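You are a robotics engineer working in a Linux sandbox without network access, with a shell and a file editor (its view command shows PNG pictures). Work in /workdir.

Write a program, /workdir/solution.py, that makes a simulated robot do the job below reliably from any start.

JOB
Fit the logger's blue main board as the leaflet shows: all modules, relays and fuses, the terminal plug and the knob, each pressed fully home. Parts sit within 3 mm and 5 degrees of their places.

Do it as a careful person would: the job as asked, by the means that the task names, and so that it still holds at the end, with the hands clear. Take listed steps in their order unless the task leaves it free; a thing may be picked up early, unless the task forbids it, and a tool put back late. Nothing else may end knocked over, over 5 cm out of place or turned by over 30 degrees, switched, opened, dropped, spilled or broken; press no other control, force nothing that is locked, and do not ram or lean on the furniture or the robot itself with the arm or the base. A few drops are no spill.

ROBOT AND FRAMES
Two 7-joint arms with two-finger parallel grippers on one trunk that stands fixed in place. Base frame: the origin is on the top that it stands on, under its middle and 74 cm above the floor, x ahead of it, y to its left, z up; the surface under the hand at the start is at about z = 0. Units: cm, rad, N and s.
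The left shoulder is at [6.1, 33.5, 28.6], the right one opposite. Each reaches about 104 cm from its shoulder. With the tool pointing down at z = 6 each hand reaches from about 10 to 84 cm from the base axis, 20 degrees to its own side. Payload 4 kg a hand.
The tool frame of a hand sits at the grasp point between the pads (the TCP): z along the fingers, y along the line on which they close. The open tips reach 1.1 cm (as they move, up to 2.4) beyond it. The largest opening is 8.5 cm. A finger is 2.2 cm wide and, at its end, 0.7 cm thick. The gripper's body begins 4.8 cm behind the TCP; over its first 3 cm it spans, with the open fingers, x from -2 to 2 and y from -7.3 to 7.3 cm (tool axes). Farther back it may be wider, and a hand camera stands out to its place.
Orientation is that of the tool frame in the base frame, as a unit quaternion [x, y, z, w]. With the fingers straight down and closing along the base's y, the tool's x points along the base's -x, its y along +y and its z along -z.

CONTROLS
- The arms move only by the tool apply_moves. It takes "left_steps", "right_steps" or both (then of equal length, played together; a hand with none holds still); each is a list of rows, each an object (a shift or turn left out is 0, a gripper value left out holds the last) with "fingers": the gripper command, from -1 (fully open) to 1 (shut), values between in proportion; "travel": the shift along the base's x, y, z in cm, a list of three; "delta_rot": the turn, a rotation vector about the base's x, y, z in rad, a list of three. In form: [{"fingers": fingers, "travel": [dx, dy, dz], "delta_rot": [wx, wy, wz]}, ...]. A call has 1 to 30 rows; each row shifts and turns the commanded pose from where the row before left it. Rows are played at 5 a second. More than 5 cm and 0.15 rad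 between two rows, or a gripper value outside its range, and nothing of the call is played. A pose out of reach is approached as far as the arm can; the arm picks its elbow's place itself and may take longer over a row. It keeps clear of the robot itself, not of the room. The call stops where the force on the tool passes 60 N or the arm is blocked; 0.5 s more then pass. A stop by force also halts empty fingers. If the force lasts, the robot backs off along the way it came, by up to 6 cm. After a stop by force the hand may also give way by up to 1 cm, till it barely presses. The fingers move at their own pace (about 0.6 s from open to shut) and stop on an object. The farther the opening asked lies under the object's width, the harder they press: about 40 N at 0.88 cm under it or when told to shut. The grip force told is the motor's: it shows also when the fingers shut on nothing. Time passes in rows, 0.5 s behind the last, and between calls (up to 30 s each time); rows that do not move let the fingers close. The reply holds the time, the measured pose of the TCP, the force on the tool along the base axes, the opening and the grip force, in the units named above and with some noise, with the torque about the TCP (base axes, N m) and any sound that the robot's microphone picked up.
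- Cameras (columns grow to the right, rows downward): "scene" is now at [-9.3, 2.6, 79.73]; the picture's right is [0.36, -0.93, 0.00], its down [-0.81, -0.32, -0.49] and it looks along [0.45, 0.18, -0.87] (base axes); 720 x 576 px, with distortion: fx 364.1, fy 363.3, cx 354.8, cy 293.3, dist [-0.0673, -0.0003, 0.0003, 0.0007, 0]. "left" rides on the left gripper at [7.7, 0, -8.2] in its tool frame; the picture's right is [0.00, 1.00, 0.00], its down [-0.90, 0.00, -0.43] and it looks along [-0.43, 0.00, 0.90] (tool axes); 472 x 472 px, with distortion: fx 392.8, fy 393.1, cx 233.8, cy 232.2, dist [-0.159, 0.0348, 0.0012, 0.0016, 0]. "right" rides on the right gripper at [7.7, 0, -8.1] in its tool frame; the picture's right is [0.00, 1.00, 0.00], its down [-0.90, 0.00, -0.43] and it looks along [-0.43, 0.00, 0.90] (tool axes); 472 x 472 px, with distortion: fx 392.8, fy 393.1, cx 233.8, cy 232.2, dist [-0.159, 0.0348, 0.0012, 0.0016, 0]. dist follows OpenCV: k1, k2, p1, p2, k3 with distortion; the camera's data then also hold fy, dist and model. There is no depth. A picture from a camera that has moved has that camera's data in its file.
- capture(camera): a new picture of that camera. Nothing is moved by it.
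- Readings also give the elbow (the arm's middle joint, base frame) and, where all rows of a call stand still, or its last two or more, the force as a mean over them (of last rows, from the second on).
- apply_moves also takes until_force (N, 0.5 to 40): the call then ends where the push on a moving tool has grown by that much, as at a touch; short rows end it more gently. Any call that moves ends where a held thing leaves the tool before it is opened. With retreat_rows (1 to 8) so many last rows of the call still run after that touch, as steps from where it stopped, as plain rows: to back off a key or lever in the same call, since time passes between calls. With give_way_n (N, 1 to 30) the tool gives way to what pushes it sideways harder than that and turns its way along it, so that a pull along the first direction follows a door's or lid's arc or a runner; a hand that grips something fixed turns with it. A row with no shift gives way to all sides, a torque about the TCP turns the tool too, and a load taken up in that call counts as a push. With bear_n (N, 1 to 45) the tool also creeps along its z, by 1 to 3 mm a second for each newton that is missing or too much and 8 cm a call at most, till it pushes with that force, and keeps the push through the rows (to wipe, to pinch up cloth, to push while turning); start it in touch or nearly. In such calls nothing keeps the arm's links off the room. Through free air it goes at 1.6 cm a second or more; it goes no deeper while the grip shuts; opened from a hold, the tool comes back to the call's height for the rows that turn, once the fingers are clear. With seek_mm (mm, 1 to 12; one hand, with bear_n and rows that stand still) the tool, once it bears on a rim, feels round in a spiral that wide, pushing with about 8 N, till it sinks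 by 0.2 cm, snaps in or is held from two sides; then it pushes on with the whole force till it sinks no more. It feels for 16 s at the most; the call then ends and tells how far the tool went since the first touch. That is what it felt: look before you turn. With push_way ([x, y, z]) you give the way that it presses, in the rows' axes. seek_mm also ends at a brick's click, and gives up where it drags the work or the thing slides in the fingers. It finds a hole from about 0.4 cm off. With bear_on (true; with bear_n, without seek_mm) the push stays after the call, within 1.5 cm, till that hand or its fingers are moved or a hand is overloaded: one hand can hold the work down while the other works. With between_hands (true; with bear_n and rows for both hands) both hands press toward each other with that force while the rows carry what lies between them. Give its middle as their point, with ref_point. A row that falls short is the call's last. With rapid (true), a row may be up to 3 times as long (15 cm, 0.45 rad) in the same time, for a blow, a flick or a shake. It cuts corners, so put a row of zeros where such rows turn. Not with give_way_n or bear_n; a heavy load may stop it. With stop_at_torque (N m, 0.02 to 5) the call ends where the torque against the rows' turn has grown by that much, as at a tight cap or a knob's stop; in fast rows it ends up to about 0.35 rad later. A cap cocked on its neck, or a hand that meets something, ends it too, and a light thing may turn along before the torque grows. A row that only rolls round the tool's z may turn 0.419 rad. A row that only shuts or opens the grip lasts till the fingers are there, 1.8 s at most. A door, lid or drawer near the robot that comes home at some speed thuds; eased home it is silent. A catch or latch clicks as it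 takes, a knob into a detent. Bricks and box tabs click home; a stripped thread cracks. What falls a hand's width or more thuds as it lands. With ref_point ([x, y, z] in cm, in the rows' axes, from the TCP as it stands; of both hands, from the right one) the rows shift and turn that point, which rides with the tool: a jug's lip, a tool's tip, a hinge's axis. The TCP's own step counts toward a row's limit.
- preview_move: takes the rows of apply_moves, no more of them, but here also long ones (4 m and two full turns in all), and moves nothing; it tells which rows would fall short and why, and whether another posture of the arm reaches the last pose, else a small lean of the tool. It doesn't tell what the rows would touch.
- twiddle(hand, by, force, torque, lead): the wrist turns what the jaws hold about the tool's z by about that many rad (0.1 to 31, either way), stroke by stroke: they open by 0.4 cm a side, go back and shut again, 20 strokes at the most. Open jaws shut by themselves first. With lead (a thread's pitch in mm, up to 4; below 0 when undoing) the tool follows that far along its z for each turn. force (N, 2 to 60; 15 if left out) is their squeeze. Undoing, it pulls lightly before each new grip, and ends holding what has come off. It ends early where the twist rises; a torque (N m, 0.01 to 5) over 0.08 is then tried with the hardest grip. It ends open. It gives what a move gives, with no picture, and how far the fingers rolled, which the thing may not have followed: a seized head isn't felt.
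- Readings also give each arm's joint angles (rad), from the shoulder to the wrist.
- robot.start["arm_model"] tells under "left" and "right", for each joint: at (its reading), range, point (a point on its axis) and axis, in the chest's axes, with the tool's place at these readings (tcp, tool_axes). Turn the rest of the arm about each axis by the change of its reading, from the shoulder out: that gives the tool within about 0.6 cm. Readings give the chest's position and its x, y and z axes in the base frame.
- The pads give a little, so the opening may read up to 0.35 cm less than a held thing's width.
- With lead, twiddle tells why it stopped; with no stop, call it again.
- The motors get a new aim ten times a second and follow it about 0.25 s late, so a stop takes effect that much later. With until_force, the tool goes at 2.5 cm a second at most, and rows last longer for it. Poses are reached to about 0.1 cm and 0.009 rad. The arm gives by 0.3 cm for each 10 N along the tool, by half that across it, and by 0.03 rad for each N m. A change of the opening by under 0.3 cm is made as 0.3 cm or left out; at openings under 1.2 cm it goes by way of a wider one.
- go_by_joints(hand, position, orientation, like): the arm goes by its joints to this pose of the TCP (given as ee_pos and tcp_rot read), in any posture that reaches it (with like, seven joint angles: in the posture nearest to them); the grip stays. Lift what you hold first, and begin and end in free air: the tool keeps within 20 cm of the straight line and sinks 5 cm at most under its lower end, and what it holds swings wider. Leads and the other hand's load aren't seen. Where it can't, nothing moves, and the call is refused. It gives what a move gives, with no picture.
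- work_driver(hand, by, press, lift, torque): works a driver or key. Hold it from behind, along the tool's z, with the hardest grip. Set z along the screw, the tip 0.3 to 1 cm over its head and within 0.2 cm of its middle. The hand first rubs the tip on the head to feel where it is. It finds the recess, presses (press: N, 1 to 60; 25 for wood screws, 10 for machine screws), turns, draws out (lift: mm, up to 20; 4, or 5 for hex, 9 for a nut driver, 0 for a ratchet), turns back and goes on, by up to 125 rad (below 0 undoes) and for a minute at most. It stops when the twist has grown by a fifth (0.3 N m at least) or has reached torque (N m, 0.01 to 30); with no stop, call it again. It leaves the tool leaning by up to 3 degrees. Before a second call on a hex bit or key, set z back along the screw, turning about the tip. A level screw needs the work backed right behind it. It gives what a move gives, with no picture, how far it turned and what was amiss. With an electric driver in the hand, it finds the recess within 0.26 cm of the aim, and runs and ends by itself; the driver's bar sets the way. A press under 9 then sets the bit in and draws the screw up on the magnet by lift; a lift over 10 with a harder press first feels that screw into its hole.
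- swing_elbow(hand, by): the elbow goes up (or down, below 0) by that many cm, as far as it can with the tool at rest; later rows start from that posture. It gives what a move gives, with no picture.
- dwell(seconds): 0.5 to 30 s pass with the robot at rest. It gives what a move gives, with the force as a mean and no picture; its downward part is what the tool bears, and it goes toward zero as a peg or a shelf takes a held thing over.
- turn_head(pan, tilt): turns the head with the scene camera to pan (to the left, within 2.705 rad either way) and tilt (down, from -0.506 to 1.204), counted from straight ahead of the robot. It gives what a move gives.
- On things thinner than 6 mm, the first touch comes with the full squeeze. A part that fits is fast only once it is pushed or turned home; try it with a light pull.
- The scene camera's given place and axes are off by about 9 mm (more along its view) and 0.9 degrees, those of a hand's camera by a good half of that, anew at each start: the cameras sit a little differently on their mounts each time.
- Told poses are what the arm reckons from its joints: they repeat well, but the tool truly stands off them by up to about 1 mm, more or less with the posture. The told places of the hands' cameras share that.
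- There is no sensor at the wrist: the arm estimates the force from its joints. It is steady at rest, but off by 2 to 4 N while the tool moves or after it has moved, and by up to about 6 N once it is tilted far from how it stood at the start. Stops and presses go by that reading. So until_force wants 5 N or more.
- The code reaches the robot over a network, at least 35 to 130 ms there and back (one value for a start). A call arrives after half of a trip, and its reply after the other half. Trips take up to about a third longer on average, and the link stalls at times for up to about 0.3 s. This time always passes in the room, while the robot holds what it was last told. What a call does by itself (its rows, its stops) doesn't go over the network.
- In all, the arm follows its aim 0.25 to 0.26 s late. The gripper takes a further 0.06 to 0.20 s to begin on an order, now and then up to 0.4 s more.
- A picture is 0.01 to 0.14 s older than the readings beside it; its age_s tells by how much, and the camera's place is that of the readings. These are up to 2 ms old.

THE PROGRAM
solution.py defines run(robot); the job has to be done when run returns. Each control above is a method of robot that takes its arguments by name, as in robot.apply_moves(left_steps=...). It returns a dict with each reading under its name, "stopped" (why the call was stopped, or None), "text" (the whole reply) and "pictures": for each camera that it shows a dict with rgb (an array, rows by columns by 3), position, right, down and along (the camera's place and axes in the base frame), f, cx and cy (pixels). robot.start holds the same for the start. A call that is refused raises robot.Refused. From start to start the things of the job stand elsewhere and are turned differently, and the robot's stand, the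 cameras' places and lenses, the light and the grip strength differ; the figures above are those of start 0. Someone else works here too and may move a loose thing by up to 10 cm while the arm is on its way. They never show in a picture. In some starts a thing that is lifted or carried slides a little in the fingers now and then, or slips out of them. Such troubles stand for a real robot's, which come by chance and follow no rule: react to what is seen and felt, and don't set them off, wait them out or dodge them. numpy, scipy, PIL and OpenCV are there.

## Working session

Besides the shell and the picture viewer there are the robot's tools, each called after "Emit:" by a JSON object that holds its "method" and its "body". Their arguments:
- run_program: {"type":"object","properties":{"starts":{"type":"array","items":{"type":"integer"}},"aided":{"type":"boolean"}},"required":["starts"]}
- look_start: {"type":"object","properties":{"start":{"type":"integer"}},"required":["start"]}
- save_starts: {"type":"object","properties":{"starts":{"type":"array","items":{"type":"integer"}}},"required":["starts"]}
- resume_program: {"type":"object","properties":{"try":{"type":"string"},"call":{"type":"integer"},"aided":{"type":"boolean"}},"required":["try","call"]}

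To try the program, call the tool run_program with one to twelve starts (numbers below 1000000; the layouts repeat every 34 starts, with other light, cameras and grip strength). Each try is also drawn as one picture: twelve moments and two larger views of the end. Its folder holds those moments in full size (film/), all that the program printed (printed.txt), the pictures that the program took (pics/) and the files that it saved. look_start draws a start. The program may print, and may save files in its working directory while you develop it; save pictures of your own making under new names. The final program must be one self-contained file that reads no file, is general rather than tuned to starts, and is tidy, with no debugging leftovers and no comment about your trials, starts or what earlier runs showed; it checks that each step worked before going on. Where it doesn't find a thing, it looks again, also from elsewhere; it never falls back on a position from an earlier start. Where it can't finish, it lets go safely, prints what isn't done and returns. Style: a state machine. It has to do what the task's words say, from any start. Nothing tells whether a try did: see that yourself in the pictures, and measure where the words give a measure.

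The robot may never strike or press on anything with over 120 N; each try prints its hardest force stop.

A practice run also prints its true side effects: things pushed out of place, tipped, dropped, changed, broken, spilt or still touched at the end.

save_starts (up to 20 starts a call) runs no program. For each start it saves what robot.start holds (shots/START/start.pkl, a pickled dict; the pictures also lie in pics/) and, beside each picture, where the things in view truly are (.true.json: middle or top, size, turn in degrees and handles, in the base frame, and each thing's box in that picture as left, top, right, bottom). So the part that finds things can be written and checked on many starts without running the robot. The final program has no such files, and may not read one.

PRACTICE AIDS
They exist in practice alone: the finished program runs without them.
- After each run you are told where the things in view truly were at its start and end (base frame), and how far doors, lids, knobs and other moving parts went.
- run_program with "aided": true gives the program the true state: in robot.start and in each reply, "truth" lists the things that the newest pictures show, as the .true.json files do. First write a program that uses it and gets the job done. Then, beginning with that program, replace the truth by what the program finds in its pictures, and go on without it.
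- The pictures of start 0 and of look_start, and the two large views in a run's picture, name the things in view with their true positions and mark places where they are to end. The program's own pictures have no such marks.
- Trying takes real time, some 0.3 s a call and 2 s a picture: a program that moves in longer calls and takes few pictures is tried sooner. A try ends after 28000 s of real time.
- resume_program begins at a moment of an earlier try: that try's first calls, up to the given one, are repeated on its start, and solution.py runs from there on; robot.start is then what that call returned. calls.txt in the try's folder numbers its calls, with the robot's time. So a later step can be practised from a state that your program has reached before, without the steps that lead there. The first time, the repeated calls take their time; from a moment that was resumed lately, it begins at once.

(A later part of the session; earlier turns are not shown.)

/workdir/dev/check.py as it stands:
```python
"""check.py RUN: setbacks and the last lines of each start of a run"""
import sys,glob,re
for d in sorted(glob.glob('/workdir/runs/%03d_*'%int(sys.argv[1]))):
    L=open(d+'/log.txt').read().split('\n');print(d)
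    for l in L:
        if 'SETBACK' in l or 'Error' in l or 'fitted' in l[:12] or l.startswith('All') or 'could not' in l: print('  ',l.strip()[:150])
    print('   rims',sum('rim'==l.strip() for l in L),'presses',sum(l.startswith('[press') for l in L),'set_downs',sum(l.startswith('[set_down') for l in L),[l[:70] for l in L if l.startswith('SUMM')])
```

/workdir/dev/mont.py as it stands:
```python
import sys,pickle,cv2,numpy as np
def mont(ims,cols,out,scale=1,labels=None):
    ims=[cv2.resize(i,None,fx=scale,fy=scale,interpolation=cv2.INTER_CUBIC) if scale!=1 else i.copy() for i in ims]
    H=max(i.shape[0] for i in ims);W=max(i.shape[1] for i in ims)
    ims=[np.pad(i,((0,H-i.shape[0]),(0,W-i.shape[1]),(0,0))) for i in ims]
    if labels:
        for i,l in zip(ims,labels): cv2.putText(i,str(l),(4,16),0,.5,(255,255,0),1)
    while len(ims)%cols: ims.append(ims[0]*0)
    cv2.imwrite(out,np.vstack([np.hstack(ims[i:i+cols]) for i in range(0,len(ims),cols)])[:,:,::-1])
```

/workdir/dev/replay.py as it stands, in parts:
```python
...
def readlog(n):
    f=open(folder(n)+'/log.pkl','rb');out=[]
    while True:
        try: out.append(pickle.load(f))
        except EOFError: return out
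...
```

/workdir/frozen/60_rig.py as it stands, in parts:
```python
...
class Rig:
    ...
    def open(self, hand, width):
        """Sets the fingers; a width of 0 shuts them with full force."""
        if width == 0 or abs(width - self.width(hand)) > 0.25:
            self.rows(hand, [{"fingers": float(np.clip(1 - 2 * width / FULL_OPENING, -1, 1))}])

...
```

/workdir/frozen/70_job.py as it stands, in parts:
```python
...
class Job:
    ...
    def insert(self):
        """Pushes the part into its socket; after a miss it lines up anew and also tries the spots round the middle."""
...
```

```bash
cd /workdir && python3 dev/check.py 26; cat src/60_rig.py src/65_moves.py
```

```text
/workdir/runs/026_start11
   !! SETBACK in insert step 2 #275: the part does not go into its socket
   !! SETBACK in carry step 8 #729: it has slipped out of the fingers
   !! SETBACK in carry step 8 #760: go_by_joints was refused: it found no way there; nothing moved
   !! SETBACK in carry step 8 #762: go_by_joints was refused: it found no way there; nothing moved
   !! SETBACK in carry step 8 #764: go_by_joints was refused: it found no way there; nothing moved
   !! SETBACK in carry step 8 #766: go_by_joints was refused: it found no way there; nothing moved
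   !! SETBACK in carry step 8 #768: go_by_joints was refused: it found no way there; nothing moved
   !! SETBACK in carry step 8 #770: go_by_joints was refused: it found no way there; nothing moved
   !! SETBACK in carry step 8 #772: go_by_joints was refused: it found no way there; nothing moved
   !! SETBACK in carry step 8 #774: go_by_joints was refused: it found no way there; nothing moved
   !! SETBACK in carry step 8 #776: go_by_joints was refused: it found no way there; nothing moved
   !! SETBACK in carry step 8 #778: go_by_joints was refused: it found no way there; nothing moved
   !! SETBACK in carry step 8 #780: go_by_joints was refused: it found no way there; nothing moved
   !! SETBACK in carry step 8 #782: go_by_joints was refused: it found no way there; nothing moved
   !! SETBACK in carry step 8 #784: go_by_joints was refused: it found no way there; nothing moved
   !! SETBACK in carry step 8 #786: go_by_joints was refused: it found no way there; nothing moved
   Not fitted: plug, knob (go_by_joints was refused: it found no way there; nothing moved).
   rims 0 presses 1 set_downs 3 []
/workdir/runs/026_start13
   All parts are fitted.
   rims 0 presses 0 set_downs 2 []
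/workdir/runs/026_start14
   !! SETBACK in inspect step 1 #187: it can't be made out
   !! SETBACK in inspect step 1 #203: it can't be made out
   !! SETBACK in carry step 5 #467: go_by_joints was refused: it found no way there; nothing moved
   !! SETBACK in carry step 5 #470: go_by_joints was refused: it found no way there; nothing moved
   !! SETBACK in carry step 5 #472: go_by_joints was refused: it found no way there; nothing moved
   !! SETBACK in carry step 5 #474: go_by_joints was refused: it found no way there; nothing moved
   !! SETBACK in carry step 5 #476: go_by_joints was refused: it found no way there; nothing moved
   !! SETBACK in carry step 5 #478: go_by_joints was refused: it found no way there; nothing moved
   !! SETBACK in carry step 5 #480: go_by_joints was refused: it found no way there; nothing moved
   !! SETBACK in carry step 5 #482: go_by_joints was refused: it found no way there; nothing moved
   !! SETBACK in carry step 5 #484: go_by_joints was refused: it found no way there; nothing moved
   !! SETBACK in carry step 5 #486: go_by_joints was refused: it found no way there; nothing moved
   !! SETBACK in carry step 5 #488: go_by_joints was refused: it found no way there; nothing moved
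   !! SETBACK in carry step 5 #490: go_by_joints was refused: it found no way there; nothing moved
   !! SETBACK in carry step 5 #492: go_by_joints was refused: it found no way there; nothing moved
   !! SETBACK in carry step 5 #494: go_by_joints was refused: it found no way there; nothing moved
   !! SETBACK in carry step 5 #496: go_by_joints was refused: it found no way there; nothing moved
   Not fitted: relay, red fuse, blue fuse, plug, knob (go_by_joints was refused: it found no way there; nothing moved).
   rims 0 presses 0 set_downs 1 []
# ---------------------------------------------------------------------------- the robot

GIVE = 0.05         # how far the arm gives for each newton


class Setback(Exception):
    """A move or a check did not come out as it should."""


class Dropped(Setback):
    """The part has left the fingers."""


class Unreachable(Setback):
    """No arm can get there."""


class Rig:
    """The robot's controls, with its latest readings, the commanded tool poses (aims) and the cameras' mounts."""

    def __init__(self, robot):
        self.robot, self.reply, self.snapped = robot, robot.start, False
        chest = np.array(robot.start["chest position"])
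        self.chains = {hand: Chain(robot.start["arm_model"][hand], chest) for hand in HANDS}
        self.mounts = {camera: np.eye(4) for camera in (*HANDS, "scene")}
        self.gains = dict.fromkeys(self.mounts)
        self.aims = {hand: self.tool(hand) for hand in HANDS}
        self.cameras = {hand: inverse(self.tool(hand)) @ Picture(robot.start["pictures"][hand]).told for hand in HANDS}

    def call(self, control, **arguments):
        try:
            self.reply = getattr(self.robot, control)(**arguments)
        except self.robot.Refused as refusal:
            raise Unreachable(f"{control} was refused: {refusal}") from None
        self.snapped |= "snap" in str(self.reply.get("heard"))
        stopped = self.reply["stopped"]
        if stopped:
            self.aims = {hand: self.tool(hand) for hand in HANDS}
            if "left the tool" in stopped:
                raise Dropped("it has slipped out of the fingers")
        return stopped

    def posture(self, hand):
        return np.array(self.reply[hand + "_joint angles"])

    def tool(self, hand):
        return pose(Rotation.from_quat(self.reply[hand + "_tcp_rot"]).as_matrix(), self.reply[hand + "_ee_pos"])

    def width(self, hand):
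        return float(np.clip(self.reply[hand + "_width"], 0, FULL_OPENING))

    def stands_as(self, hand, q):
        """Whether the joints of an arm are where a posture puts them."""
        actual, planned = self.chains[hand].forward([self.posture(hand), q])[0]
        return np.linalg.norm(actual - planned, axis=1).max() < 4 and np.abs(self.posture(hand) - q)[3:].max() < 0.3

    def picture(self, camera):
        hands = [hand_boxes(self.width(hand), 0.15)[:8] if hand == camera else hand_boxes(self.width(hand), 1.0, 0.2)
                 for hand in HANDS]
        blind = Boxes.join([MAST.grown(0.3), *(boxes.moved(self.tool(hand)) for hand, boxes in zip(HANDS, hands))])
        limbs = np.vstack([arm_balls(self.chains[hand], self.posture(hand))[:-2] for hand in HANDS]) + (0, 0, 0, 0.4)
        data = self.robot.capture(camera=camera)["pictures"][camera]
        picture = Picture(data, self.mounts[camera], self.gains[camera], blind, limbs)
        self.gains[camera] = picture.gain
        return picture

    def turn_head(self, pan):
        self.call("turn_head", pan=float(pan), tilt=1.1)

    def rows(self, hand, rows, **options):
        return self.call("apply_moves", **{hand + "_steps": rows}, **options)

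    def open(self, hand, width):
        """Sets the fingers; a width of 0 shuts them with full force."""
        if width == 0 or abs(width - self.width(hand)) > 0.25:
            self.rows(hand, [{"fingers": float(np.clip(1 - 2 * width / FULL_OPENING, -1, 1))}])

    def glide(self, hand, target, step=1.5, **options):
        """Moves the tool straight to a pose; tells why it stopped, if it did."""
        start = self.aims[hand]
        way = difference(target, start, start[:3, 3])
        shift, swing = way[:3], way[3:]
        count = int(np.clip(np.ceil(max(np.linalg.norm(shift) / step, np.linalg.norm(swing) / 0.08)), 1, 30))
        stopped = self.rows(hand, [{"travel": (shift / count).tolist(), "delta_rot": (swing / count).tolist()}] * count,
                            **options)
        if not stopped:
            self.aims[hand] = target
        elif "row's line" in stopped:
            done = (self.tool(hand) - start)[:3, 3] @ shift / max(shift @ shift, 1e-6)
            self.aims[hand] = nudge(np.r_[shift * done, swing * np.clip(done, 0, 1)], start[:3, 3]) @ start
        return stopped

    def rise(self, hand, height, step=1.5, **options):
        return self.glide(hand, raised(self.aims[hand], height), step, **options)

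    def sink(self, hand, target, force):
        """Glides down to a pose in two legs, the last one slow, unless it meets something; tells how far it is off."""
        way = self.aims[hand][:3, 3] - target[:3, 3]
        near = pose(place=way * min(1, 1.5 / np.linalg.norm(way))) @ target
        if not self.glide(hand, near, 0.5, until_force=force):
            self.glide(hand, target, 0.3, until_force=force)
        return np.linalg.norm((self.tool(hand) - target)[:3, 3])

    def ease_off(self, hand):
        """Takes the load off a tool that presses down."""
        lag = (self.tool(hand) - self.aims[hand])[2, 3]
        if lag > 0.08:
            self.rise(hand, lag)

    def take_posture(self, hand, q):
        tool = self.chains[hand].tool_pose(q)
        stopped = self.call("go_by_joints", hand=hand, position=tool[:3, 3].tolist(), like=q.tolist(),
                            orientation=Rotation.from_matrix(tool[:3, :3]).as_quat().tolist())
        if stopped:
            raise Setback(stopped)
        self.aims[hand] = tool
        if not self.stands_as(hand, q):
            raise Unreachable("the arm took another posture than planned")
# ---------------------------------------------------------------------------- moving and looking

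CARRYING_FLOOR, EMPTY_FLOOR, UNSEEN_FLOOR = 5.0, 9.0, 30.0


@dataclass
class Hold:
    """A part in a hand: its pose in the tool frame, and its model as the hand's camera saw it when it was gripped."""
    hand: str
    part: Thing
    width: float
    offset: np.ndarray
    model: Model


def pinched(offset, grip):
    """A part's pose in the tool frame once the pads have centred it and turned it flat between them."""
    planned = inverse(grip)
    step = difference(offset, planned, planned[:3, 3])
    return nudge(step * (1, 0, 1, 0, 1, 0), planned[:3, 3]) @ planned


def view_poses(point, distance, slants):
    """Camera poses that look at a point from these angles off the vertical, from all sides and with all rolls."""
    ways = [level(side) * np.sin(slant) + EZ * np.cos(slant) for slant in slants
            for side in (np.arange(12) * np.pi / 6 if slant else [0])]
    return np.array([pose(lifting(way).T @ turn(EZ * roll) @ turn(EX * np.pi), point + distance * way)
                     for way in ways for roll in EIGHTHS])


def sameness(pictures, point):
    """The cost of camera poses that would show a point from the same side as earlier pictures do."""
    sides = np.reshape([unit(picture.eye - point) for picture in pictures], (-1, 3))
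    return lambda cameras: 8 * np.maximum(unit(cameras[:, :3, 3] - point) @ sides.T - 0.6, 0).sum(1)


class Mover:
    """Moves the arms through what is known of the world; one works while the other is parked."""

    def __init__(self, rig, world):
        self.rig, self.world, self.rests, self.hold = rig, world, {}, None

    def choose_rests(self):
        for hand in HANDS:
            rest = parked(Space(self.rig.chains[hand], self.world.obstacles(), np.empty((0, 4))))
            self.rests[hand] = self.rig.posture(hand) if rest is None else rest

    def space(self, hand, without=None, as_is=False):
        """The room for an arm, with the other one as it is, or else parked or on its way down with a part."""
        other, chains = OTHER[hand], self.rig.chains
        balls = arm_balls(chains[other], self.rig.posture(other) if as_is or self.holds(other) else self.rests[other])
        if self.holds(other) and not as_is:
            balls = np.vstack([balls + (0, 0, -depth, 0.5) for depth in np.linspace(0, STANDOFF, 3)])
        return Space(chains[hand], self.world.obstacles(without), balls)

    def planner(self, kind, without=None, **options):
        return Planner(kind, {hand: self.space(hand, without) for hand in HANDS},
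                       {hand: self.rig.posture(hand) for hand in HANDS}, self.world.table, **options)

    def holds(self, hand):
        return self.hold is not None and self.hold.hand == hand

    def held_place(self):
        return self.rig.tool(self.hold.hand) @ self.hold.offset

    def check_hold(self):
        if self.rig.width(self.hold.hand) < 0.4 * self.hold.width:
            raise Dropped("the fingers are empty")

    def shape(self, hand, margin, width=None):
        load = [self.hold.part.kind.model.solid.moved(self.hold.offset)] if self.holds(hand) else []
        return Boxes.join([hand_boxes(width or self.rig.width(hand), margin), *load])

    def is_parked(self, hand):
        return self.rig.stands_as(hand, self.rests[hand])

    def route(self, hand, goal, floor=EMPTY_FLOOR):
        """Waypoints to a posture, kept low if the hand holds a part; or None."""
        space = self.space(hand, as_is=True)
        ceilings = (13, 20, np.inf, np.inf, np.inf) if self.holds(hand) else (np.inf, np.inf)
        for band in [(CARRYING_FLOOR if self.holds(hand) else floor, ceiling) for ceiling in ceilings]:
            waypoints = Router(space, self.shape(hand, 0.2), self.rig.posture(hand), goal, *band).route()
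            if waypoints:
                return waypoints
        return None

    def follow(self, hand, waypoints):
        for waypoint in waypoints:
            for q in between(self.rig.posture(hand), waypoint, 1.0)[1:]:
                self.rig.take_posture(hand, q)
                if self.holds(hand):
                    self.check_hold()

    def park(self, *hands, floor=EMPTY_FLOOR):
        hands = [hand for hand in hands if not self.holds(hand)]
        for hand in 2 * hands:
            if not self.is_parked(hand):
                self.follow(hand, self.route(hand, self.rests[hand], floor) or [])
        if not all(self.is_parked(hand) for hand in hands):
            raise Unreachable("no route to park an arm")

    def travel(self, hand, goal):
        self.park(OTHER[hand])
        waypoints = self.route(hand, goal)
        if waypoints is None:
            raise Unreachable("no route for the arm")
        self.follow(hand, waypoints)

    def reach(self, options, width, without=None, margin=1.5, onward=0.0):
        """Goes to the cheapest of several (cost, hand, tool pose) with room for an opening and to sink onward."""
        spaces, found = {hand: self.space(hand, without) for hand in HANDS}, []
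        for cost, hand, tool in sorted(options, key=lambda option: option[0]):
            if len(found) >= 40 or (len(found) >= 4 and cost > min(found)[0] - 0.5):
                break
            tools = [tool, raised(tool, -onward)] if onward else [tool]
            shape = self.shape(hand, margin, max(width, self.rig.width(hand)))
            if spaces[hand].hand_gap(tools, shape).min() > 0:
                q, strain = spaces[hand].postures(tools, shape)
                strain += effort(q, self.rig.posture(hand)) + 0.6 * (not self.is_parked(OTHER[hand]))
                found += [(cost + strain.min(), hand, q[strain.argmin()].tolist())] if len(q) else []
        for _, hand, q in sorted(found)[:3]:
            with suppress(Unreachable):
                self.travel(hand, np.array(q))
                self.rig.open(hand, width)
                return hand
        raise Unreachable("no posture for the hand")

    def face(self, point, distance, slants, rate=None, hands=HANDS, without=None):
        """Gives a hand's camera a free line of sight to a point; rate gives the cost of each camera pose.

        The side that is liked best changes with the time, so that a second look is not spoilt by the same glare.
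        """
        cameras = np.vstack([view_poses(point, distance * farther, slants) for farther in (1.0, 1.17, 1.4)])
        costs = np.repeat((0.0, 0.8, 1.8), len(cameras) // 3) + (rate(cameras) if rate else 0)
        costs += 0.8 * cameras[:, :3, 2] @ level(self.rig.reply["time"])
        around = self.world.obstacles(without)
        around = around[around.distance(point)[0] > 0.3]
        costs += 6 * (around.entry(point, cameras[:, :3, 3] - point).min(1) < 1)
        options = []
        for hand in hands:
            tools = cameras @ inverse(self.rig.cameras[hand] @ self.rig.mounts[hand])
            high = hand_boxes(FULL_OPENING, 0).bottoms(tools) > 4.3
            options += [(cost + 1 + tool[2, 2], hand, tool) for cost, tool in zip(costs[high], tools[high])]
        return self.reach(options, FULL_OPENING)

    def look(self, *view, **options):
        return self.rig.picture(self.face(*view, **options))

    def watch(self, place):
        """Lets the free hand face the held part's way to a place, across the line of sight of the other hand."""
        hand, model, rig = self.hold.hand, self.hold.part.kind.model, self.rig
        place = raised(place, self.hold.part.kind.lead + 0.8)
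        tool, middle, points = place @ inverse(self.hold.offset), carry(place, model.middle), carry(place, model.points)
        screen = Boxes.join([self.world.obstacles(), model.boxes.grown(-0.003).moved(place),
                             hand_boxes(rig.width(hand), 1.0, 0.2).moved(tool)]).near(middle, 20)
        own_line = unit((tool @ rig.cameras[hand])[:3, 3] - middle)

        def rate(cameras):
            eyes = cameras[::8, :3, 3]
            worth = np.array([(screen.entry(eye, points - eye).min(1) > 1).sum() for eye in eyes])
            worth = worth * (1 - (unit(eyes - middle) @ own_line) ** 2)
            return np.repeat(6 * (1 - worth / worth.max()), 8)

        self.face(middle, 24, (0.85, 1.05, 1.25), rate, (OTHER[hand],))
```

```bash
cd /workdir && cat src/40_arm.py
```

```text
# ---------------------------------------------------------------------------- arms and routes

HANDS = ("left", "right")
OTHER = {"left": "right", "right": "left"}
FULL_OPENING = 8.5
JOINT_MARGIN = 0.07
SWIVELS = np.linspace(-1.38, 1.38, 13)
RANDOM = np.random.default_rng(0)


def tip_reach(width):
    """How far the finger tips stand beyond the TCP at this opening."""
    return np.sqrt(5.715 ** 2 - (width / 2 - 0.6) ** 2) - 3.3


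def finger_boxes(width, widest=None):
    """Pads and their backs in the tool frame; with widest, all that they sweep up to that opening."""
    inner, outer = width / 2, (widest or width) / 2
    tip, root = tip_reach(width), tip_reach(2 * outer) - 3.75
    return Boxes.of([(-x, x, side * (inner + y0), side * (outer + y1), root, tip - short)
                     for x, y0, y1, short in ((1.1, 0, 0.65, 0), (0.75, 0.65, 1.25, 0.65))
                     for side in (-1, 1)])


def body_boxes(width):
    """The rest of the gripper with its cameras, in the tool frame."""
    half, root = width / 2, tip_reach(width) - 3.75
    knuckle = 6.2 + 0.17 * width
    return Boxes.of([(-1.45, 1.45, side * (half - 0.1), side * (half + 1.6), -5.0, root) for side in (-1, 1)]
                    + [(-1.4, 1.4, -half - 3.4, half + 3.4, -5.0, root - 0.6),
                       (-2.0, 2.0, -knuckle, knuckle, -9.6, -4.8),
                       (-3.8, 3.8, -3.8, 3.8, -17.0, -9.8),
                       (-5.7, -3.0, -1.6, 1.6, -12.2, -8.1),
                       (5.6, 10.0, -1.6, 1.6, -12.0, -8.0),
                       (3.0, 7.6, -4.7, 4.7, -17.2, -13.6)])


def hand_boxes(width, margin, finger_margin=None, widest=None):
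    fingers = finger_boxes(width, widest).grown(margin if finger_margin is None else finger_margin)
    return Boxes.join([fingers, body_boxes(widest or width).grown(margin)])


def ball_chain(a, b, radius, count):
    return [(*(np.add(a, np.subtract(b, a) * k)), radius) for k in np.linspace(0, 1, count)]


MAST = Boxes.join([drum("black", 0, 0, 10.2, 0, 4.2)[1],
                   Boxes.of([(-3.5, 3.5, -3.5, 3.5, 0, 9), (-11.4, 8.4, -2.9, 2.9, 7.6, 10.9)]),
                   Boxes.of([(-2.1, 2.1, -2.1, 2.1, z, z + 11) for z in range(0, 66, 11)])
                   .moved(pose(turn(EY * -0.253), (0, 0, 10)))])
HEAD = (-14, 0, 80, 9.0)

# Balls that cover an arm: (joint, next joint, share of the way between them, radius).
LIMBS = np.array([(1, 3, 0.0, 6.2)] + [(1, 3, k, 5.2) for k in np.linspace(0.14, 0.86, 6)]
                 + [(3, 5, 0.0, 6.4)] + [(3, 5, k, 4.6) for k in np.linspace(0.17, 0.83, 5)]
                 + [(5, 7, 0.0, 5.2), (5, 7, 0.16, 4.8), (5, 7, 0.3, 4.2), (5, 7, 0.42, 4.0)])
UPPER_ARM, WRIST = slice(0, 5), slice(12, None)


class Chain:
    """Kinematics of one arm; all methods work on many postures at once."""

    def __init__(self, model, chest):
        points = np.vstack([model["point"], model["tcp"]]) + chest
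        axes, tool = np.array(model["axis"]), np.array(model["tool_axes"]).T
        for i, angle in enumerate(model["at"]):
            back = turn(-unit(axes[i]) * angle)
            points[i + 1:] = (points[i + 1:] - points[i]) @ back.T + points[i]
            axes[i + 1:], tool = axes[i + 1:] @ back.T, back @ tool
        self.points, self.axes, self.tool = points, np.round(axes), np.round(tool)
        self.low, self.high = np.array(model["range"]).T
        self.shoulder = np.r_[points[0, :2], points[1, 2]]
        self.upper, self.fore, self.hand = np.diff(points[[1, 3, 5, 7], 2])
        self.column = np.array(ball_chain(self.shoulder * (1, 1, 0), self.shoulder - 7 * EZ, 4.9, 8))

    def forward(self, q):
        """Joint places (the last is the TCP), joint axes and tool poses."""
        q = np.atleast_2d(q)
        rotation = np.tile(np.eye(3), (len(q), 1, 1))
        places, axes = np.empty((len(q), 8, 3)), np.empty((len(q), 7, 3))
        places[:, 0] = self.points[0]
        for i, axis in enumerate(self.axes):
            k, angle = np.cross(np.eye(3), axis), q[:, i, None, None]
            axes[:, i] = rotation @ axis
            rotation = rotation @ (np.eye(3) + np.sin(angle) * k + (1 - np.cos(angle)) * (k @ k))
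            places[:, i + 1] = places[:, i] + rotation @ (self.points[i + 1] - self.points[i])
        tools = np.tile(np.eye(4), (len(q), 1, 1))
        tools[:, :3, :3], tools[:, :3, 3] = rotation @ self.tool, places[:, 7]
        return places, axes, tools

    def tool_pose(self, q):
        return self.forward(q)[2][0]

    def balls(self, places):
        a, b = places[:, LIMBS[:, 0].astype(int)], places[:, LIMBS[:, 1].astype(int)]
        return a + (b - a) * LIMBS[:, 2:3]

    def elbow_lift(self, places):
        """How far the elbow stands above the line from shoulder to wrist."""
        line, upper = unit(places[:, 5] - self.shoulder), places[:, 3] - self.shoulder
        return upper[:, 2] - (upper * line).sum(1) * line[:, 2]

    def slack(self, q):
        return np.minimum(q - self.low, self.high - q).min(-1) - JOINT_MARGIN

    def refine(self, q, target, rounds=3):
        """Moves postures onto tool poses by the least change; tells which of them arrive."""
        q = np.array(q, float, ndmin=2)
        for left in range(rounds, -1, -1):
            places, axes, tools = self.forward(q)
            swing = turn_vector(target[..., :3, :3] @ tools[:, :3, :3].transpose(0, 2, 1))
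            error = np.hstack([target[..., :3, 3] - places[:, 7], 30 * swing])
            if left:
                rows = np.concatenate([np.cross(axes, places[:, 7:] - places[:, :7]), 30 * axes], 2)
                square = rows.transpose(0, 2, 1) @ rows + np.eye(6)
                q += (rows @ np.linalg.solve(square, error[:, :, None]))[:, :, 0]
        return q, (np.linalg.norm(error, axis=1) < 0.1) & (self.slack(q) > 0)

    def postures(self, target):
        """Postures that put the tool at a pose, over elbow swivels and both kinds of shoulder and wrist."""
        wrist = target[:3, 3] - target[:3, 2] * self.hand - self.shoulder
        span = np.linalg.norm(wrist)
        bend = np.arccos(np.clip((span ** 2 - self.upper ** 2 - self.fore ** 2)
                                 / (2 * self.upper * self.fore), -1, 1))
        if not 0.25 < bend < self.high[3] - JOINT_MARGIN:
            return np.empty((0, 7))
        line = wrist / span
        along = (self.upper ** 2 - self.fore ** 2 + span ** 2) / (2 * span)
        up = unit(EZ - line * line[2])
        circle = np.outer(np.cos(SWIVELS), up) + np.outer(np.sin(SWIVELS), np.cross(line, up))
        elbow = line * along + np.sqrt(self.upper ** 2 - along ** 2) * circle
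        upper, fore = unit(elbow), unit(wrist - elbow)
        hinge = unit(np.cross(upper, fore))
        shoulder_turn = np.stack([np.cross(hinge, upper), hinge, upper], 2)
        wrist_turn = np.stack([np.cross(hinge, fore), hinge, fore], 1) @ target[:3, :3] @ self.tool.T

        def angles(m, sign):
            return np.c_[np.arctan2(sign * m[:, 1, 2], sign * m[:, 0, 2]),
                         sign * np.arccos(np.clip(m[:, 2, 2], -1, 1)),
                         np.arctan2(sign * m[:, 2, 1], -sign * m[:, 2, 0])]

        q = np.vstack([np.c_[angles(shoulder_turn, a), np.full(len(SWIVELS), bend), angles(wrist_turn, b)]
                       for a in (1, -1) for b in (1, -1)]) * self.axes.sum(1)
        q, arrived = self.refine(q, target)
        return q[arrived]

    def strain(self, q):
        """How awkward postures are: low elbow, joints near their ends, twisted or straight wrist."""
        elbow = self.forward(q)[0][:, 3, 2]
        return ((self.shoulder[2] + self.upper - elbow) * 0.04 + 4 * np.maximum(0.2 - self.slack(q), 0)
                + 0.6 * np.maximum(np.abs(q[:, 4]) - 1.6, 0) + 4 * np.maximum(0.35 - np.abs(q[:, 5]), 0)
                + 2 * np.maximum(0.6 - q[:, 3], 0))


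class Space:
    """What one arm has to keep clear of: boxes for the room, balls for the rest of the robot."""

    ARM_MARGIN, BODY_MARGIN = 1.2, 0.8

    def __init__(self, chain, boxes, balls):
        self.chain, self.boxes = chain, boxes
        self.balls = np.vstack([balls, HEAD])
        self.large = boxes[boxes.corners()[:, :, 2].max(1) > 6]

    def hand_gap(self, tools, shape, enough=1.0):
        """For each tool pose, how far boxes in the tool frame stay from everything (at most enough)."""
        tools = np.reshape(tools, (-1, 4, 4))
        rotations, origins = tools[:, :3, :3], tools[:, :3, 3]
        gap = self.boxes.clearance(tools, shape, enough)
        balls = np.vstack([self.balls, self.chain.column])
        local = (balls[:, :3] - origins[:, None]) @ rotations
        which, ball = np.nonzero(np.linalg.norm(local + 8 * EZ, axis=2) < 16 + balls[:, 3])
        if len(which):
            np.minimum.at(gap, which, shape.distance(local[which, ball]).min(1) - balls[ball, 3] - self.BODY_MARGIN)
        return gap

    def arm_gap(self, q, shape):
        """For each posture, how far the links stay from everything, and the hand from its own arm."""
        places, _, tools = self.chain.forward(q)
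        middles, radii = self.chain.balls(places), LIMBS[:, 3]
        moving = middles[:, 2:]
        room = np.minimum(self.large.distance(moving.reshape(-1, 3)).min(1, initial=np.inf).reshape(len(places), -1),
                          moving[:, :, 2] - 3)
        gaps = [room - radii[2:] - self.ARM_MARGIN]
        for mine, size, theirs, other in ((middles, radii, self.balls[None, :, :3], self.balls[:, 3]),
                                          (middles[:, WRIST], radii[WRIST], self.chain.column[None, :, :3], 4.9),
                                          (middles[:, WRIST], radii[WRIST], middles[:, UPPER_ARM], radii[UPPER_ARM])):
            square = ((mine ** 2).sum(2)[:, :, None] + (theirs ** 2).sum(2)[:, None]
                      - 2 * mine @ theirs.transpose(0, 2, 1))
            gaps.append((np.sqrt(np.abs(square)) - other).min(2) - size - self.ARM_MARGIN)
        local = (middles[:, UPPER_ARM] - places[:, 7:]) @ tools[:, :3, :3]
        gaps.append(shape.distance(local.reshape(-1, 3)).min(1).reshape(len(places), -1)
                    - radii[UPPER_ARM] - self.BODY_MARGIN)
        return np.hstack(gaps).min(1)

    def gap(self, q, shape):
        """For each posture, the least gap of hand and links (at most 1)."""
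        return np.minimum(self.arm_gap(q, shape) + 0.7, self.hand_gap(self.chain.forward(q)[2], shape))

    def postures(self, tools, shape):
        """Postures at the first tool pose from which the arm can pass on to the others, with their strain."""
        first = self.chain.postures(tools[0])
        q, cost = first, np.zeros(len(first))
        for index, tool in enumerate(tools):
            if not len(q):
                break
            good = np.ones(len(q), bool)
            if index:
                after, good = self.chain.refine(q, tool)
                q, good = after, good & (np.abs(after - q).max(1) < 0.7)
            gap = self.arm_gap(q, shape)
            good &= gap > 0
            cost = np.maximum(cost, self.chain.strain(q) + 0.3 * np.maximum(3 - gap, 0))
            first, q, cost = first[good], q[good], cost[good]
        return first, cost


def effort(a, b):
    """The cost of going from postures to others."""
    return np.abs(a - b) @ (0.2, 0.2, 0.2, 0.1, 0.2, 0.25, 0.08)


def between(a, b, step):
    count = int(np.ceil(np.abs(b - a).max() / step)) + 1
    return np.linspace(a, b, max(count, 2))


class Router:
    """Finds joint waypoints from one posture to another that keep the hand between a floor and a ceiling."""

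    ROOM = 0.8

    def __init__(self, space, shape, start, goal, floor, ceiling=np.inf):
        self.space, self.chain, self.shape, self.floor, self.ceiling = space, space.chain, shape, floor, ceiling
        self.ends = np.array([start, goal])
        self.wanting = np.maximum(self.ROOM + 0.1 - space.gap(self.ends, shape), 0)
        self.end_heights = shape.bottoms(self.chain.forward(self.ends)[2])

    def passable(self, q):
        """Postures need height and room all round, but near either end no more than that end has."""
        away = np.abs(q[:, None] - self.ends).max(2)
        needed = self.ROOM - (self.wanting * (1.3 - away / (0.2 + 0.1 * self.wanting)).clip(0, 1)).max(1)
        floor = np.minimum(self.floor, (self.end_heights - 1 + 5 * away).min(1))
        places, _, tools = self.chain.forward(q)
        heights, upright = self.shape.bottoms(tools), (self.chain.elbow_lift(places) > 1) | (away.min(1) < 0.3)
        return (self.space.gap(q, self.shape) > needed) & (floor < heights) & (heights < self.ceiling) & upright

    def clear(self, a, b):
        line = between(a, b, 0.03)[1:]
        return self.passable(line[len(line) // 2 % 6::6]).all() and self.passable(line).all() \
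            if len(line) > 6 else self.passable(line).all()

    def route(self, patience=400):
        """The waypoints after the start, or None."""
        start, goal = self.ends
        path = [start, goal] if self.clear(start, goal) else self.arch(start, goal) or self.grow(start, goal, patience)
        return path and self.shorten(path)[1:]

    def arch(self, start, goal):
        """Lets the tool travel straight, rising on the way only as far as it has to."""
        line = between(start, goal, 0.2)
        line = np.linspace(start, goal, max(len(line), 7))
        share = np.linspace(0, 1, len(line))[:, None]
        tools = self.chain.forward(line)[2]
        straight = tools[0, :3, 3] + share * (tools[-1, :3, 3] - tools[0, :3, 3])
        for height in (0, 2, 5, 10, 20, 32):
            tools[:, :3, 3] = straight + height * EZ * np.minimum(4 * np.minimum(share, 1 - share), 1)
            q, arrived = self.chain.refine(line, tools, 6)
            path = [start, *q[1:-1][arrived[1:-1]], goal]
            if self.passable(np.array(path[1:])).all() and all(self.clear(*leg) for leg in zip(path, path[1:])):
                return path
        return None

    def grow(self, start, goal, patience):
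        """Two random trees that grow toward each other."""
        trees = [([start], [None]), ([goal], [None])]
        for round_ in range(patience):
            spread = 0.3 + 1.2 * round_ / patience
            aim = start + RANDOM.random(7) * (goal - start) + RANDOM.normal(0, spread, 7)
            aim = np.clip(aim, self.chain.low + 2 * JOINT_MARGIN, self.chain.high - 2 * JOINT_MARGIN)
            tip = self.extend(trees[round_ % 2], aim, 0.6)
            if tip is not None:
                other = self.extend(trees[1 - round_ % 2], tip, np.inf)
                if other is not None and np.allclose(tip, other):
                    return self.branch(trees[0])[::-1] + self.branch(trees[1])[1:]
        return None

    def extend(self, tree, aim, longest):
        nodes, parents = tree
        nearest = int(np.linalg.norm(np.array(nodes) - aim, axis=1).argmin())
        way = aim - nodes[nearest]
        line = between(nodes[nearest], nodes[nearest] + way * min(1, longest / max(np.abs(way).max(), 1e-9)), 0.04)[1:]
        done = 0
        while done < len(line):
            good = np.logical_and.accumulate(self.passable(line[done:done + 16]))
            done += good.sum()
            if not good.all():
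                break
        if done < min(3, len(line)):
            return None
        nodes.append(line[done - 1])
        parents.append(nearest)
        return nodes[-1]

    @staticmethod
    def branch(tree):
        nodes, parents = tree
        index, out = len(nodes) - 1, []
        while index is not None:
            out.append(nodes[index])
            index = parents[index]
        return out

    def shorten(self, path):
        out, at = [path[0]], 0
        while at < len(path) - 1:
            at = next((k for k in range(len(path) - 1, at + 1, -1) if self.clear(path[at], path[k])), at + 1)
            out.append(path[at])
        return out


def arm_balls(chain, q):
    """Balls that cover a whole arm with its hand."""
    places, _, tools = chain.forward(q)
    return np.vstack([np.c_[chain.balls(places)[0], LIMBS[:, 3]], chain.column,
                      [(*carry(tools[0], (2, 0, -10)), 10.5), (*carry(tools[0], (0, 0, -2)), 7.0)]])


def parked(space):
    """A posture high up and out of the other arm's way, or None."""
    chain = space.chain
    q = np.array([(swing, lean, 0, bend, 0, 1.5, 0) for swing in np.linspace(-1.2, 1.2, 13)
                  for lean in (0.12, 0.3) for bend in (0.5, 0.8)])
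    tools, shape = chain.forward(q)[2], hand_boxes(FULL_OPENING, 3.0)
    outward = (tools[:, 1, 3] - chain.shoulder[1]) * np.sign(chain.shoulder[1])
    cost = np.abs(outward - 25) + 30 * q[:, 1] - 5 * q[:, 3] + 10 * np.maximum(2 - space.arm_gap(q, shape), 0)
    good = space.gap(q, shape) > 0.7
    return q[good][cost[good].argmin()] if good.any() else None
```

```bash
cd /workdir && grep -n "step 8" runs/026_start11/log.txt | head -40; grep -n "step 5" runs/026_start14/log.txt | head -30
```

```text
496:[overlook] step 8 #707 pic 707 t 1469 real 745 (robot 550)
497:[find] step 8 #710 pic 710 t 1475 real 748 (robot 553)
498:[inspect] step 8 #710 pic 710 t 1475 real 748 (robot 553)
501:[plan] step 8 #716 pic 716 t 1487 real 754 (robot 557)
503:[approach] step 8 #717 pic 717 t 1487 real 756 (robot 557)
505:[pick] step 8 #725 pic 722 t 1504 real 762 (robot 562)
508:[carry] step 8 #728 pic 727 t 1506 real 763 (robot 564)
510:  !! SETBACK in carry step 8 #729: it has slipped out of the fingers
511:[recover] step 8 #729 pic 727 t 1508 real 764 (robot 565)
512:[overlook] step 8 #730 pic 727 t 1510 real 764 (robot 565)
514:[find] step 8 #733 pic 733 t 1515 real 767 (robot 567)
516:[inspect] step 8 #737 pic 737 t 1522 real 771 (robot 570)
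519:[plan] step 8 #743 pic 743 t 1536 real 777 (robot 574)
521:[approach] step 8 #744 pic 744 t 1536 real 781 (robot 575)
523:[pick] step 8 #755 pic 752 t 1562 real 788 (robot 582)
526:[carry] step 8 #758 pic 757 t 1564 real 789 (robot 584)
527:  !! SETBACK in carry step 8 #760: go_by_joints was refused: it found no way there; nothing moved
528:[recover] step 8 #760 pic 757 t 1568 real 791 (robot 586)
529:[carry] step 8 #761 pic 761 t 1568 real 792 (robot 586)
530:  !! SETBACK in carry step 8 #762: go_by_joints was refused: it found no way there; nothing moved
531:[recover] step 8 #762 pic 761 t 1568 real 793 (robot 587)
532:[carry] step 8 #763 pic 763 t 1568 real 793 (robot 587)
533:  !! SETBACK in carry step 8 #764: go_by_joints was refused: it found no way there; nothing moved
534:[recover] step 8 #764 pic 763 t 1568 real 794 (robot 588)
535:[carry] step 8 #765 pic 765 t 1568 real 795 (robot 588)
536:  !! SETBACK in carry step 8 #766: go_by_joints was refused: it found no way there; nothing moved
537:[recover] step 8 #766 pic 765 t 1568 real 795 (robot 588)
538:[carry] step 8 #767 pic 767 t 1568 real 796 (robot 589)
539:  !! SETBACK in carry step 8 #768: go_by_joints was refused: it found no way there; nothing moved
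540:[recover] step 8 #768 pic 767 t 1568 real 796 (robot 589)
541:[carry] step 8 #769 pic 769 t 1568 real 797 (robot 590)
542:  !! SETBACK in carry step 8 #770: go_by_joints was refused: it found no way there; nothing moved
543:[recover] step 8 #770 pic 769 t 1568 real 797 (robot 590)
544:[carry] step 8 #771 pic 771 t 1568 real 798 (robot 591)
545:  !! SETBACK in carry step 8 #772: go_by_joints was refused: it found no way there; nothing moved
546:[recover] step 8 #772 pic 771 t 1568 real 798 (robot 591)
547:[carry] step 8 #773 pic 773 t 1568 real 799 (robot 592)
548:  !! SETBACK in carry step 8 #774: go_by_joints was refused: it found no way there; nothing moved
549:[recover] step 8 #774 pic 773 t 1568 real 800 (robot 592)
550:[carry] step 8 #775 pic 775 t 1568 real 800 (robot 593)
231:[overlook] step 5 #441 pic 441 t 930 real 446 (robot 308)
232:[find] step 5 #445 pic 445 t 939 real 449 (robot 311)
233:[inspect] step 5 #445 pic 445 t 939 real 449 (robot 311)
236:[plan] step 5 #453 pic 453 t 960 real 456 (robot 316)
238:[approach] step 5 #454 pic 454 t 960 real 459 (robot 317)
240:[pick] step 5 #462 pic 459 t 977 real 464 (robot 321)
243:[carry] step 5 #465 pic 464 t 980 real 465 (robot 323)
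244:  !! SETBACK in carry step 5 #467: go_by_joints was refused: it found no way there; nothing moved
245:[recover] step 5 #467 pic 464 t 981 real 466 (robot 324)
246:[carry] step 5 #469 pic 469 t 982 real 467 (robot 325)
247:  !! SETBACK in carry step 5 #470: go_by_joints was refused: it found no way there; nothing moved
248:[recover] step 5 #470 pic 469 t 982 real 468 (robot 325)
249:[carry] step 5 #471 pic 471 t 982 real 469 (robot 325)
250:  !! SETBACK in carry step 5 #472: go_by_joints was refused: it found no way there; nothing moved
251:[recover] step 5 #472 pic 471 t 982 real 469 (robot 326)
252:[carry] step 5 #473 pic 473 t 982 real 470 (robot 326)
253:  !! SETBACK in carry step 5 #474: go_by_joints was refused: it found no way there; nothing moved
254:[recover] step 5 #474 pic 473 t 982 real 470 (robot 326)
255:[carry] step 5 #475 pic 475 t 982 real 471 (robot 327)
256:  !! SETBACK in carry step 5 #476: go_by_joints was refused: it found no way there; nothing moved
257:[recover] step 5 #476 pic 475 t 982 real 471 (robot 327)
258:[carry] step 5 #477 pic 477 t 982 real 472 (robot 328)
259:  !! SETBACK in carry step 5 #478: go_by_joints was refused: it found no way there; nothing moved
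260:[recover] step 5 #478 pic 477 t 982 real 472 (robot 328)
261:[carry] step 5 #479 pic 479 t 982 real 473 (robot 329)
262:  !! SETBACK in carry step 5 #480: go_by_joints was refused: it found no way there; nothing moved
263:[recover] step 5 #480 pic 479 t 982 real 473 (robot 329)
264:[carry] step 5 #481 pic 481 t 982 real 474 (robot 329)
265:  !! SETBACK in carry step 5 #482: go_by_joints was refused: it found no way there; nothing moved
266:[recover] step 5 #482 pic 481 t 982 real 474 (robot 330)
```

```bash
cd /workdir && cat dev/replay.py && cat > /tmp/t1.py <<'E'
import sys;sys.path.insert(0,'/workdir/dev')
from replay import *
for run,lo,hi in (('26_11',755,775),('26_14',462,482)):
    L=readlog(run)
    print(run,len(L))
    last=None
    for n,(name,kw,o) in enumerate(L):
        if lo<=n<=hi and name=='go_by_joints':
            h=kw['hand']
            print(n,h,'from',np.round(last[h+'_joint angles'],2),np.round(last[h+'_ee_pos'],1),'\n     to  ',np.round(kw['like'],2),np.round(kw['position'],1),o if isinstance(o,str) else 'ok')
        if isinstance(o,dict) and 'left_ee_pos' in o: last=o
    print(last['left_joint angles'],last['left_ee_pos'],last['right_joint angles'],last['right_ee_pos'])
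    print(L[0][2]['arm_model']['right']['range'])
E
OMP_NUM_THREADS=1 python3 /tmp/t1.py
```

```text
"""replay.py RUN CALL [STATE]: runs the Job from a checkpoint on the recorded replies"""
import sys,glob;sys.path.insert(0,'/workdir/dev')
from devrun import *
import devrun
from mont import mont
def folder(n): return glob.glob('/workdir/runs/%03d_*'%int(n) if '_' not in str(n) else '/workdir/runs/%03d_start%s'%(int(n.split('_')[0]),n.split('_')[1]))[0]
def readlog(n):
    f=open(folder(n)+'/log.pkl','rb');out=[]
    while True:
        try: out.append(pickle.load(f))
        except EOFError: return out
class Diverged(BaseException): pass
class Fake:
    class Refused(Exception): pass
    def __init__(s,log,n,stop=1e9): s.log=log;s.n=n;s.start=log[0][2];s.stop=stop
    def __getattr__(s,name):
        def f(**kw):
            s.n+=1
            if s.n>=len(s.log) or s.n>s.stop or s.log[s.n][0]!=name: raise Diverged(s.n,name)
            if isinstance(s.log[s.n][2],str): raise s.Refused(s.log[s.n][2])
            return s.log[s.n][2]
        return f
def job_at(run,call,state=None,stop=1e9,log=None):
    cks=checkpoints(folder(run));n,name,pics,b=[c for c in cks if c[0]<=call and state in(None,c[1])][-1]
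    r=Rec(Fake(log or readlog(run),n-cks[0][0],stop-cks[0][0]),False);r.n=n;r.pics=pics;job=loadck(b,r);J[0]=job
    for k,v in World().__dict__.items(): job.world.__dict__.setdefault(k,v)
    return job,name
PICS=[]
after(Rig,'picture',lambda r,*a:PICS.append(r))
def play(run,call,stop=1e9,state=None,log=None):
    job,name=job_at(run,call,state,stop,log)
    if name!='survey': job.survey=getattr(job,name)
    try: job.run()
    except Diverged as e: print('diverged',e)
    return job
if os.path.exists('/workdir/viz/a.png'): os.remove('/workdir/viz/a.png')
def pic_at(job,log,call,first=0):
    """the Picture of a logged capture, and the rig set to that moment"""
    k=call-first;job.rig.reply=next(o for n,kw,o in log[k::-1] if isinstance(o,dict) and 'left_width' in o);job.rig.robot.r.n=k-1
    return job.rig.picture(log[k][1]['camera'])
def draw(pic,items=(),S=1,crop=None):
    im=cv2.resize(np.clip(pic.rgb,0,255).astype(np.uint8),None,fx=S,fy=S,interpolation=cv2.INTER_CUBIC)
    for m,P,col in items:
        pts=carry(P,m.points);v=(m.boxes.moved(P).grown(-.003).entry(pic.eye,pts-pic.eye).min(1)>1)&pic.shows(pts)
        for p in pic.project(pts[v]): cv2.circle(im,tuple(np.round(((p+.5)*S-.5)*8).astype(int)),4,col,-1,8,3)
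    if crop is not None:
        c=(pic.project(np.asarray(crop[0],float))*S).astype(int);h=int(crop[1]*pic.scale(crop[0])*S);im=np.pad(im,((h,h),(h,h),(0,0)));c=np.clip(c,0,pic.size*S);im=im[c[1]:c[1]+2*h,c[0]:c[0]+2*h]
    return im
if __name__=='__main__': play(sys.argv[1],int(sys.argv[2]),int(sys.argv[3]) if len(sys.argv)>3 else 1e9)
26_11 794
759 left from [ 1.45  0.91  0.28  1.72 -0.12 -0.3  -0.2 ] [ 32.  -34.4   8. ] 
     to   [ 1.39  0.89  0.29  1.63  0.77 -0.38  0.74] [ 29.  -38.6  10.8] ok
760 left from [ 1.38  0.89  0.27  1.63  0.74 -0.37  0.77] [ 29.  -38.6  10.7] 
     to   [ 1.32  0.88  0.3   1.54  1.65 -0.46  1.68] [ 28.  -35.5   8.9] it found no way there; nothing moved
762 left from [ 1.38  0.89  0.27  1.63  0.74 -0.37  0.77] [ 29.  -38.6  10.7] 
     to   [ 1.32  0.91  0.29  1.48  1.71 -0.45  1.6 ] [ 28.1 -37.1   8.3] it found no way there; nothing moved
764 left from [ 1.38  0.89  0.27  1.63  0.74 -0.37  0.77] [ 29.  -38.6  10.7] 
     to   [ 1.32  0.91  0.29  1.48  1.71 -0.45  1.6 ] [ 28.1 -37.1   8.3] it found no way there; nothing moved
766 left from [ 1.38  0.89  0.27  1.63  0.74 -0.37  0.77] [ 29.  -38.6  10.7] 
     to   [ 1.32  0.91  0.29  1.48  1.71 -0.45  1.6 ] [ 28.1 -37.1   8.3] it found no way there; nothing moved
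768 left from [ 1.38  0.89  0.27  1.63  0.74 -0.37  0.77] [ 29.  -38.6  10.7] 
     to   [ 1.32  0.91  0.29  1.48  1.71 -0.45  1.6 ] [ 28.1 -37.1   8.3] it found no way there; nothing moved
770 left from [ 1.38  0.89  0.27  1.63  0.74 -0.37  0.77] [ 29.  -38.6  10.7] 
     to   [ 1.32  0.91  0.29  1.48  1.71 -0.45  1.6 ] [ 28.1 -37.1   8.3] it found no way there; nothing moved
772 left from [ 1.38  0.89  0.27  1.63  0.74 -0.37  0.77] [ 29.  -38.6  10.7] 
     to   [ 1.32  0.91  0.29  1.48  1.71 -0.45  1.6 ] [ 28.1 -37.1   8.3] it found no way there; nothing moved
774 left from [ 1.38  0.89  0.27  1.63  0.74 -0.37  0.77] [ 29.  -38.6  10.7] 
     to   [ 1.32  0.91  0.29  1.48  1.71 -0.45  1.6 ] [ 28.1 -37.1   8.3] it found no way there; nothing moved
[-0.398, 0.119, 0.002, 0.801, 0.002, 1.497, -0.002] [52.59, 52.57, 66.22] [-0.52, 0.113, 0.108, 0.81, -0.028, 1.496, 0.012] [47.71, -61.37, 66.11]
[[-3.05433, 3.05433], [-2.19911, 2.19911], [-3.05433, 3.05433], [0.03491, 2.53073], [-3.05433, 3.05433], [-2.04204, 2.04204], [-3.05433, 3.05433]]
26_14 504
466 right from [ 0.04  0.6   0.05  2.4  -1.28 -0.62  0.2 ] [ 43.  -50.8   8.4] 
     to   [-0.03  0.48  0.16  2.34 -1.56 -0.35  0.5 ] [ 42.3 -51.4   9.4] ok
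467 right from [-0.02  0.48  0.18  2.34 -1.55 -0.34  0.48] [ 42.3 -51.4   9.4] 
     to   [-0.53  0.45  0.33  2.12 -0.76  0.66 -0.4 ] [ 39.5 -53.8  10.9] it found no way there; nothing moved
470 right from [-0.02  0.44  0.17  2.33 -1.7  -0.36  0.64] [ 42.2 -51.3  10.8] 
     to   [-0.48  0.44  0.32  2.27 -1.25  0.43  0.16] [ 41.6 -53.5  10.1] it found no way there; nothing moved
472 right from [-0.02  0.44  0.17  2.33 -1.7  -0.36  0.64] [ 42.2 -51.3  10.8] 
     to   [-0.48  0.44  0.32  2.27 -1.25  0.43  0.16] [ 41.6 -53.5  10.1] it found no way there; nothing moved
474 right from [-0.02  0.44  0.17  2.33 -1.7  -0.36  0.64] [ 42.2 -51.3  10.8] 
     to   [-0.48  0.44  0.32  2.27 -1.25  0.43  0.16] [ 41.6 -53.5  10.1] it found no way there; nothing moved
476 right from [-0.02  0.44  0.17  2.33 -1.7  -0.36  0.64] [ 42.2 -51.3  10.8] 
     to   [-0.48  0.44  0.32  2.27 -1.25  0.43  0.16] [ 41.6 -53.5  10.1] it found no way there; nothing moved
478 right from [-0.02  0.44  0.17  2.33 -1.7  -0.36  0.64] [ 42.2 -51.3  10.8] 
     to   [-0.48  0.44  0.32  2.27 -1.25  0.43  0.16] [ 41.6 -53.5  10.1] it found no way there; nothing moved
480 right from [-0.02  0.44  0.17  2.33 -1.7  -0.36  0.64] [ 42.2 -51.3  10.8] 
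     to   [-0.48  0.44  0.32  2.27 -1.25  0.43  0.16] [ 41.6 -53.5  10.1] it found no way there; nothing moved
482 right from [-0.02  0.44  0.17  2.33 -1.7  -0.36  0.64] [ 42.2 -51.3  10.8] 
     to   [-0.48  0.44  0.32  2.27 -1.25  0.43  0.16] [ 41.6 -53.5  10.1] it found no way there; nothing moved
[-0.19, 0.122, 0.014, 0.798, -0.007, 1.503, 0.002] [55.53, 42.86, 66.13] [-0.583, 0.124, 0.021, 0.791, -0.003, 1.51, 0.002] [47.7, -61.38, 66.24]
[[-3.05433, 3.05433], [-2.19911, 2.19911], [-3.05433, 3.05433], [0.03491, 2.53073], [-3.05433, 3.05433], [-2.04204, 2.04204], [-3.05433, 3.05433]]
```

```bash
cd /workdir && cat > /tmp/t2.py <<'E'
import sys;sys.path.insert(0,'/workdir/dev')
from replay import *
out=[]
for d in sorted(glob.glob('/workdir/runs/0*/log.pkl')):
    run=d.split('/')[-2]
    if int(run[:3])<14: continue
    try: L=readlog('%d_%s'%(int(run[:3]),run.split('start')[1]))
    except Exception as e: print(run,e);continue
    last=None;st=L[0][2]
    if 'arm_model' not in st: continue
    for n,(name,kw,o) in enumerate(L):
        if name=='go_by_joints':
            h=kw['hand'];oth='left' if h=='right' else 'right'
            out.append(dict(run=run,n=n,hand=h,q0=np.array(last[h+'_joint angles']),q1=np.array(kw['like']),qo=np.array(last[oth+'_joint angles']),w=last[h+'_width'],res=o if isinstance(o,str) else np.array(o[h+'_joint angles']),dt=0 if isinstance(o,str) else o['time']-last['time'],model=st['arm_model'][h],chest=st['chest position']))
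        if isinstance(o,dict) and 'left_ee_pos' in o: last=o
    del L
pickle.dump(out,open('/tmp/gbj.pkl','wb'));print(len(out),sum(isinstance(o['res'],str) for o in out))
E
OMP_NUM_THREADS=1 python3 /tmp/t2.py; du -sh runs; df -h /workdir | tail -1
```

```text
7361 37
7.2G	runs
/dev/vda        252G  9.8G   72G  13% /
```

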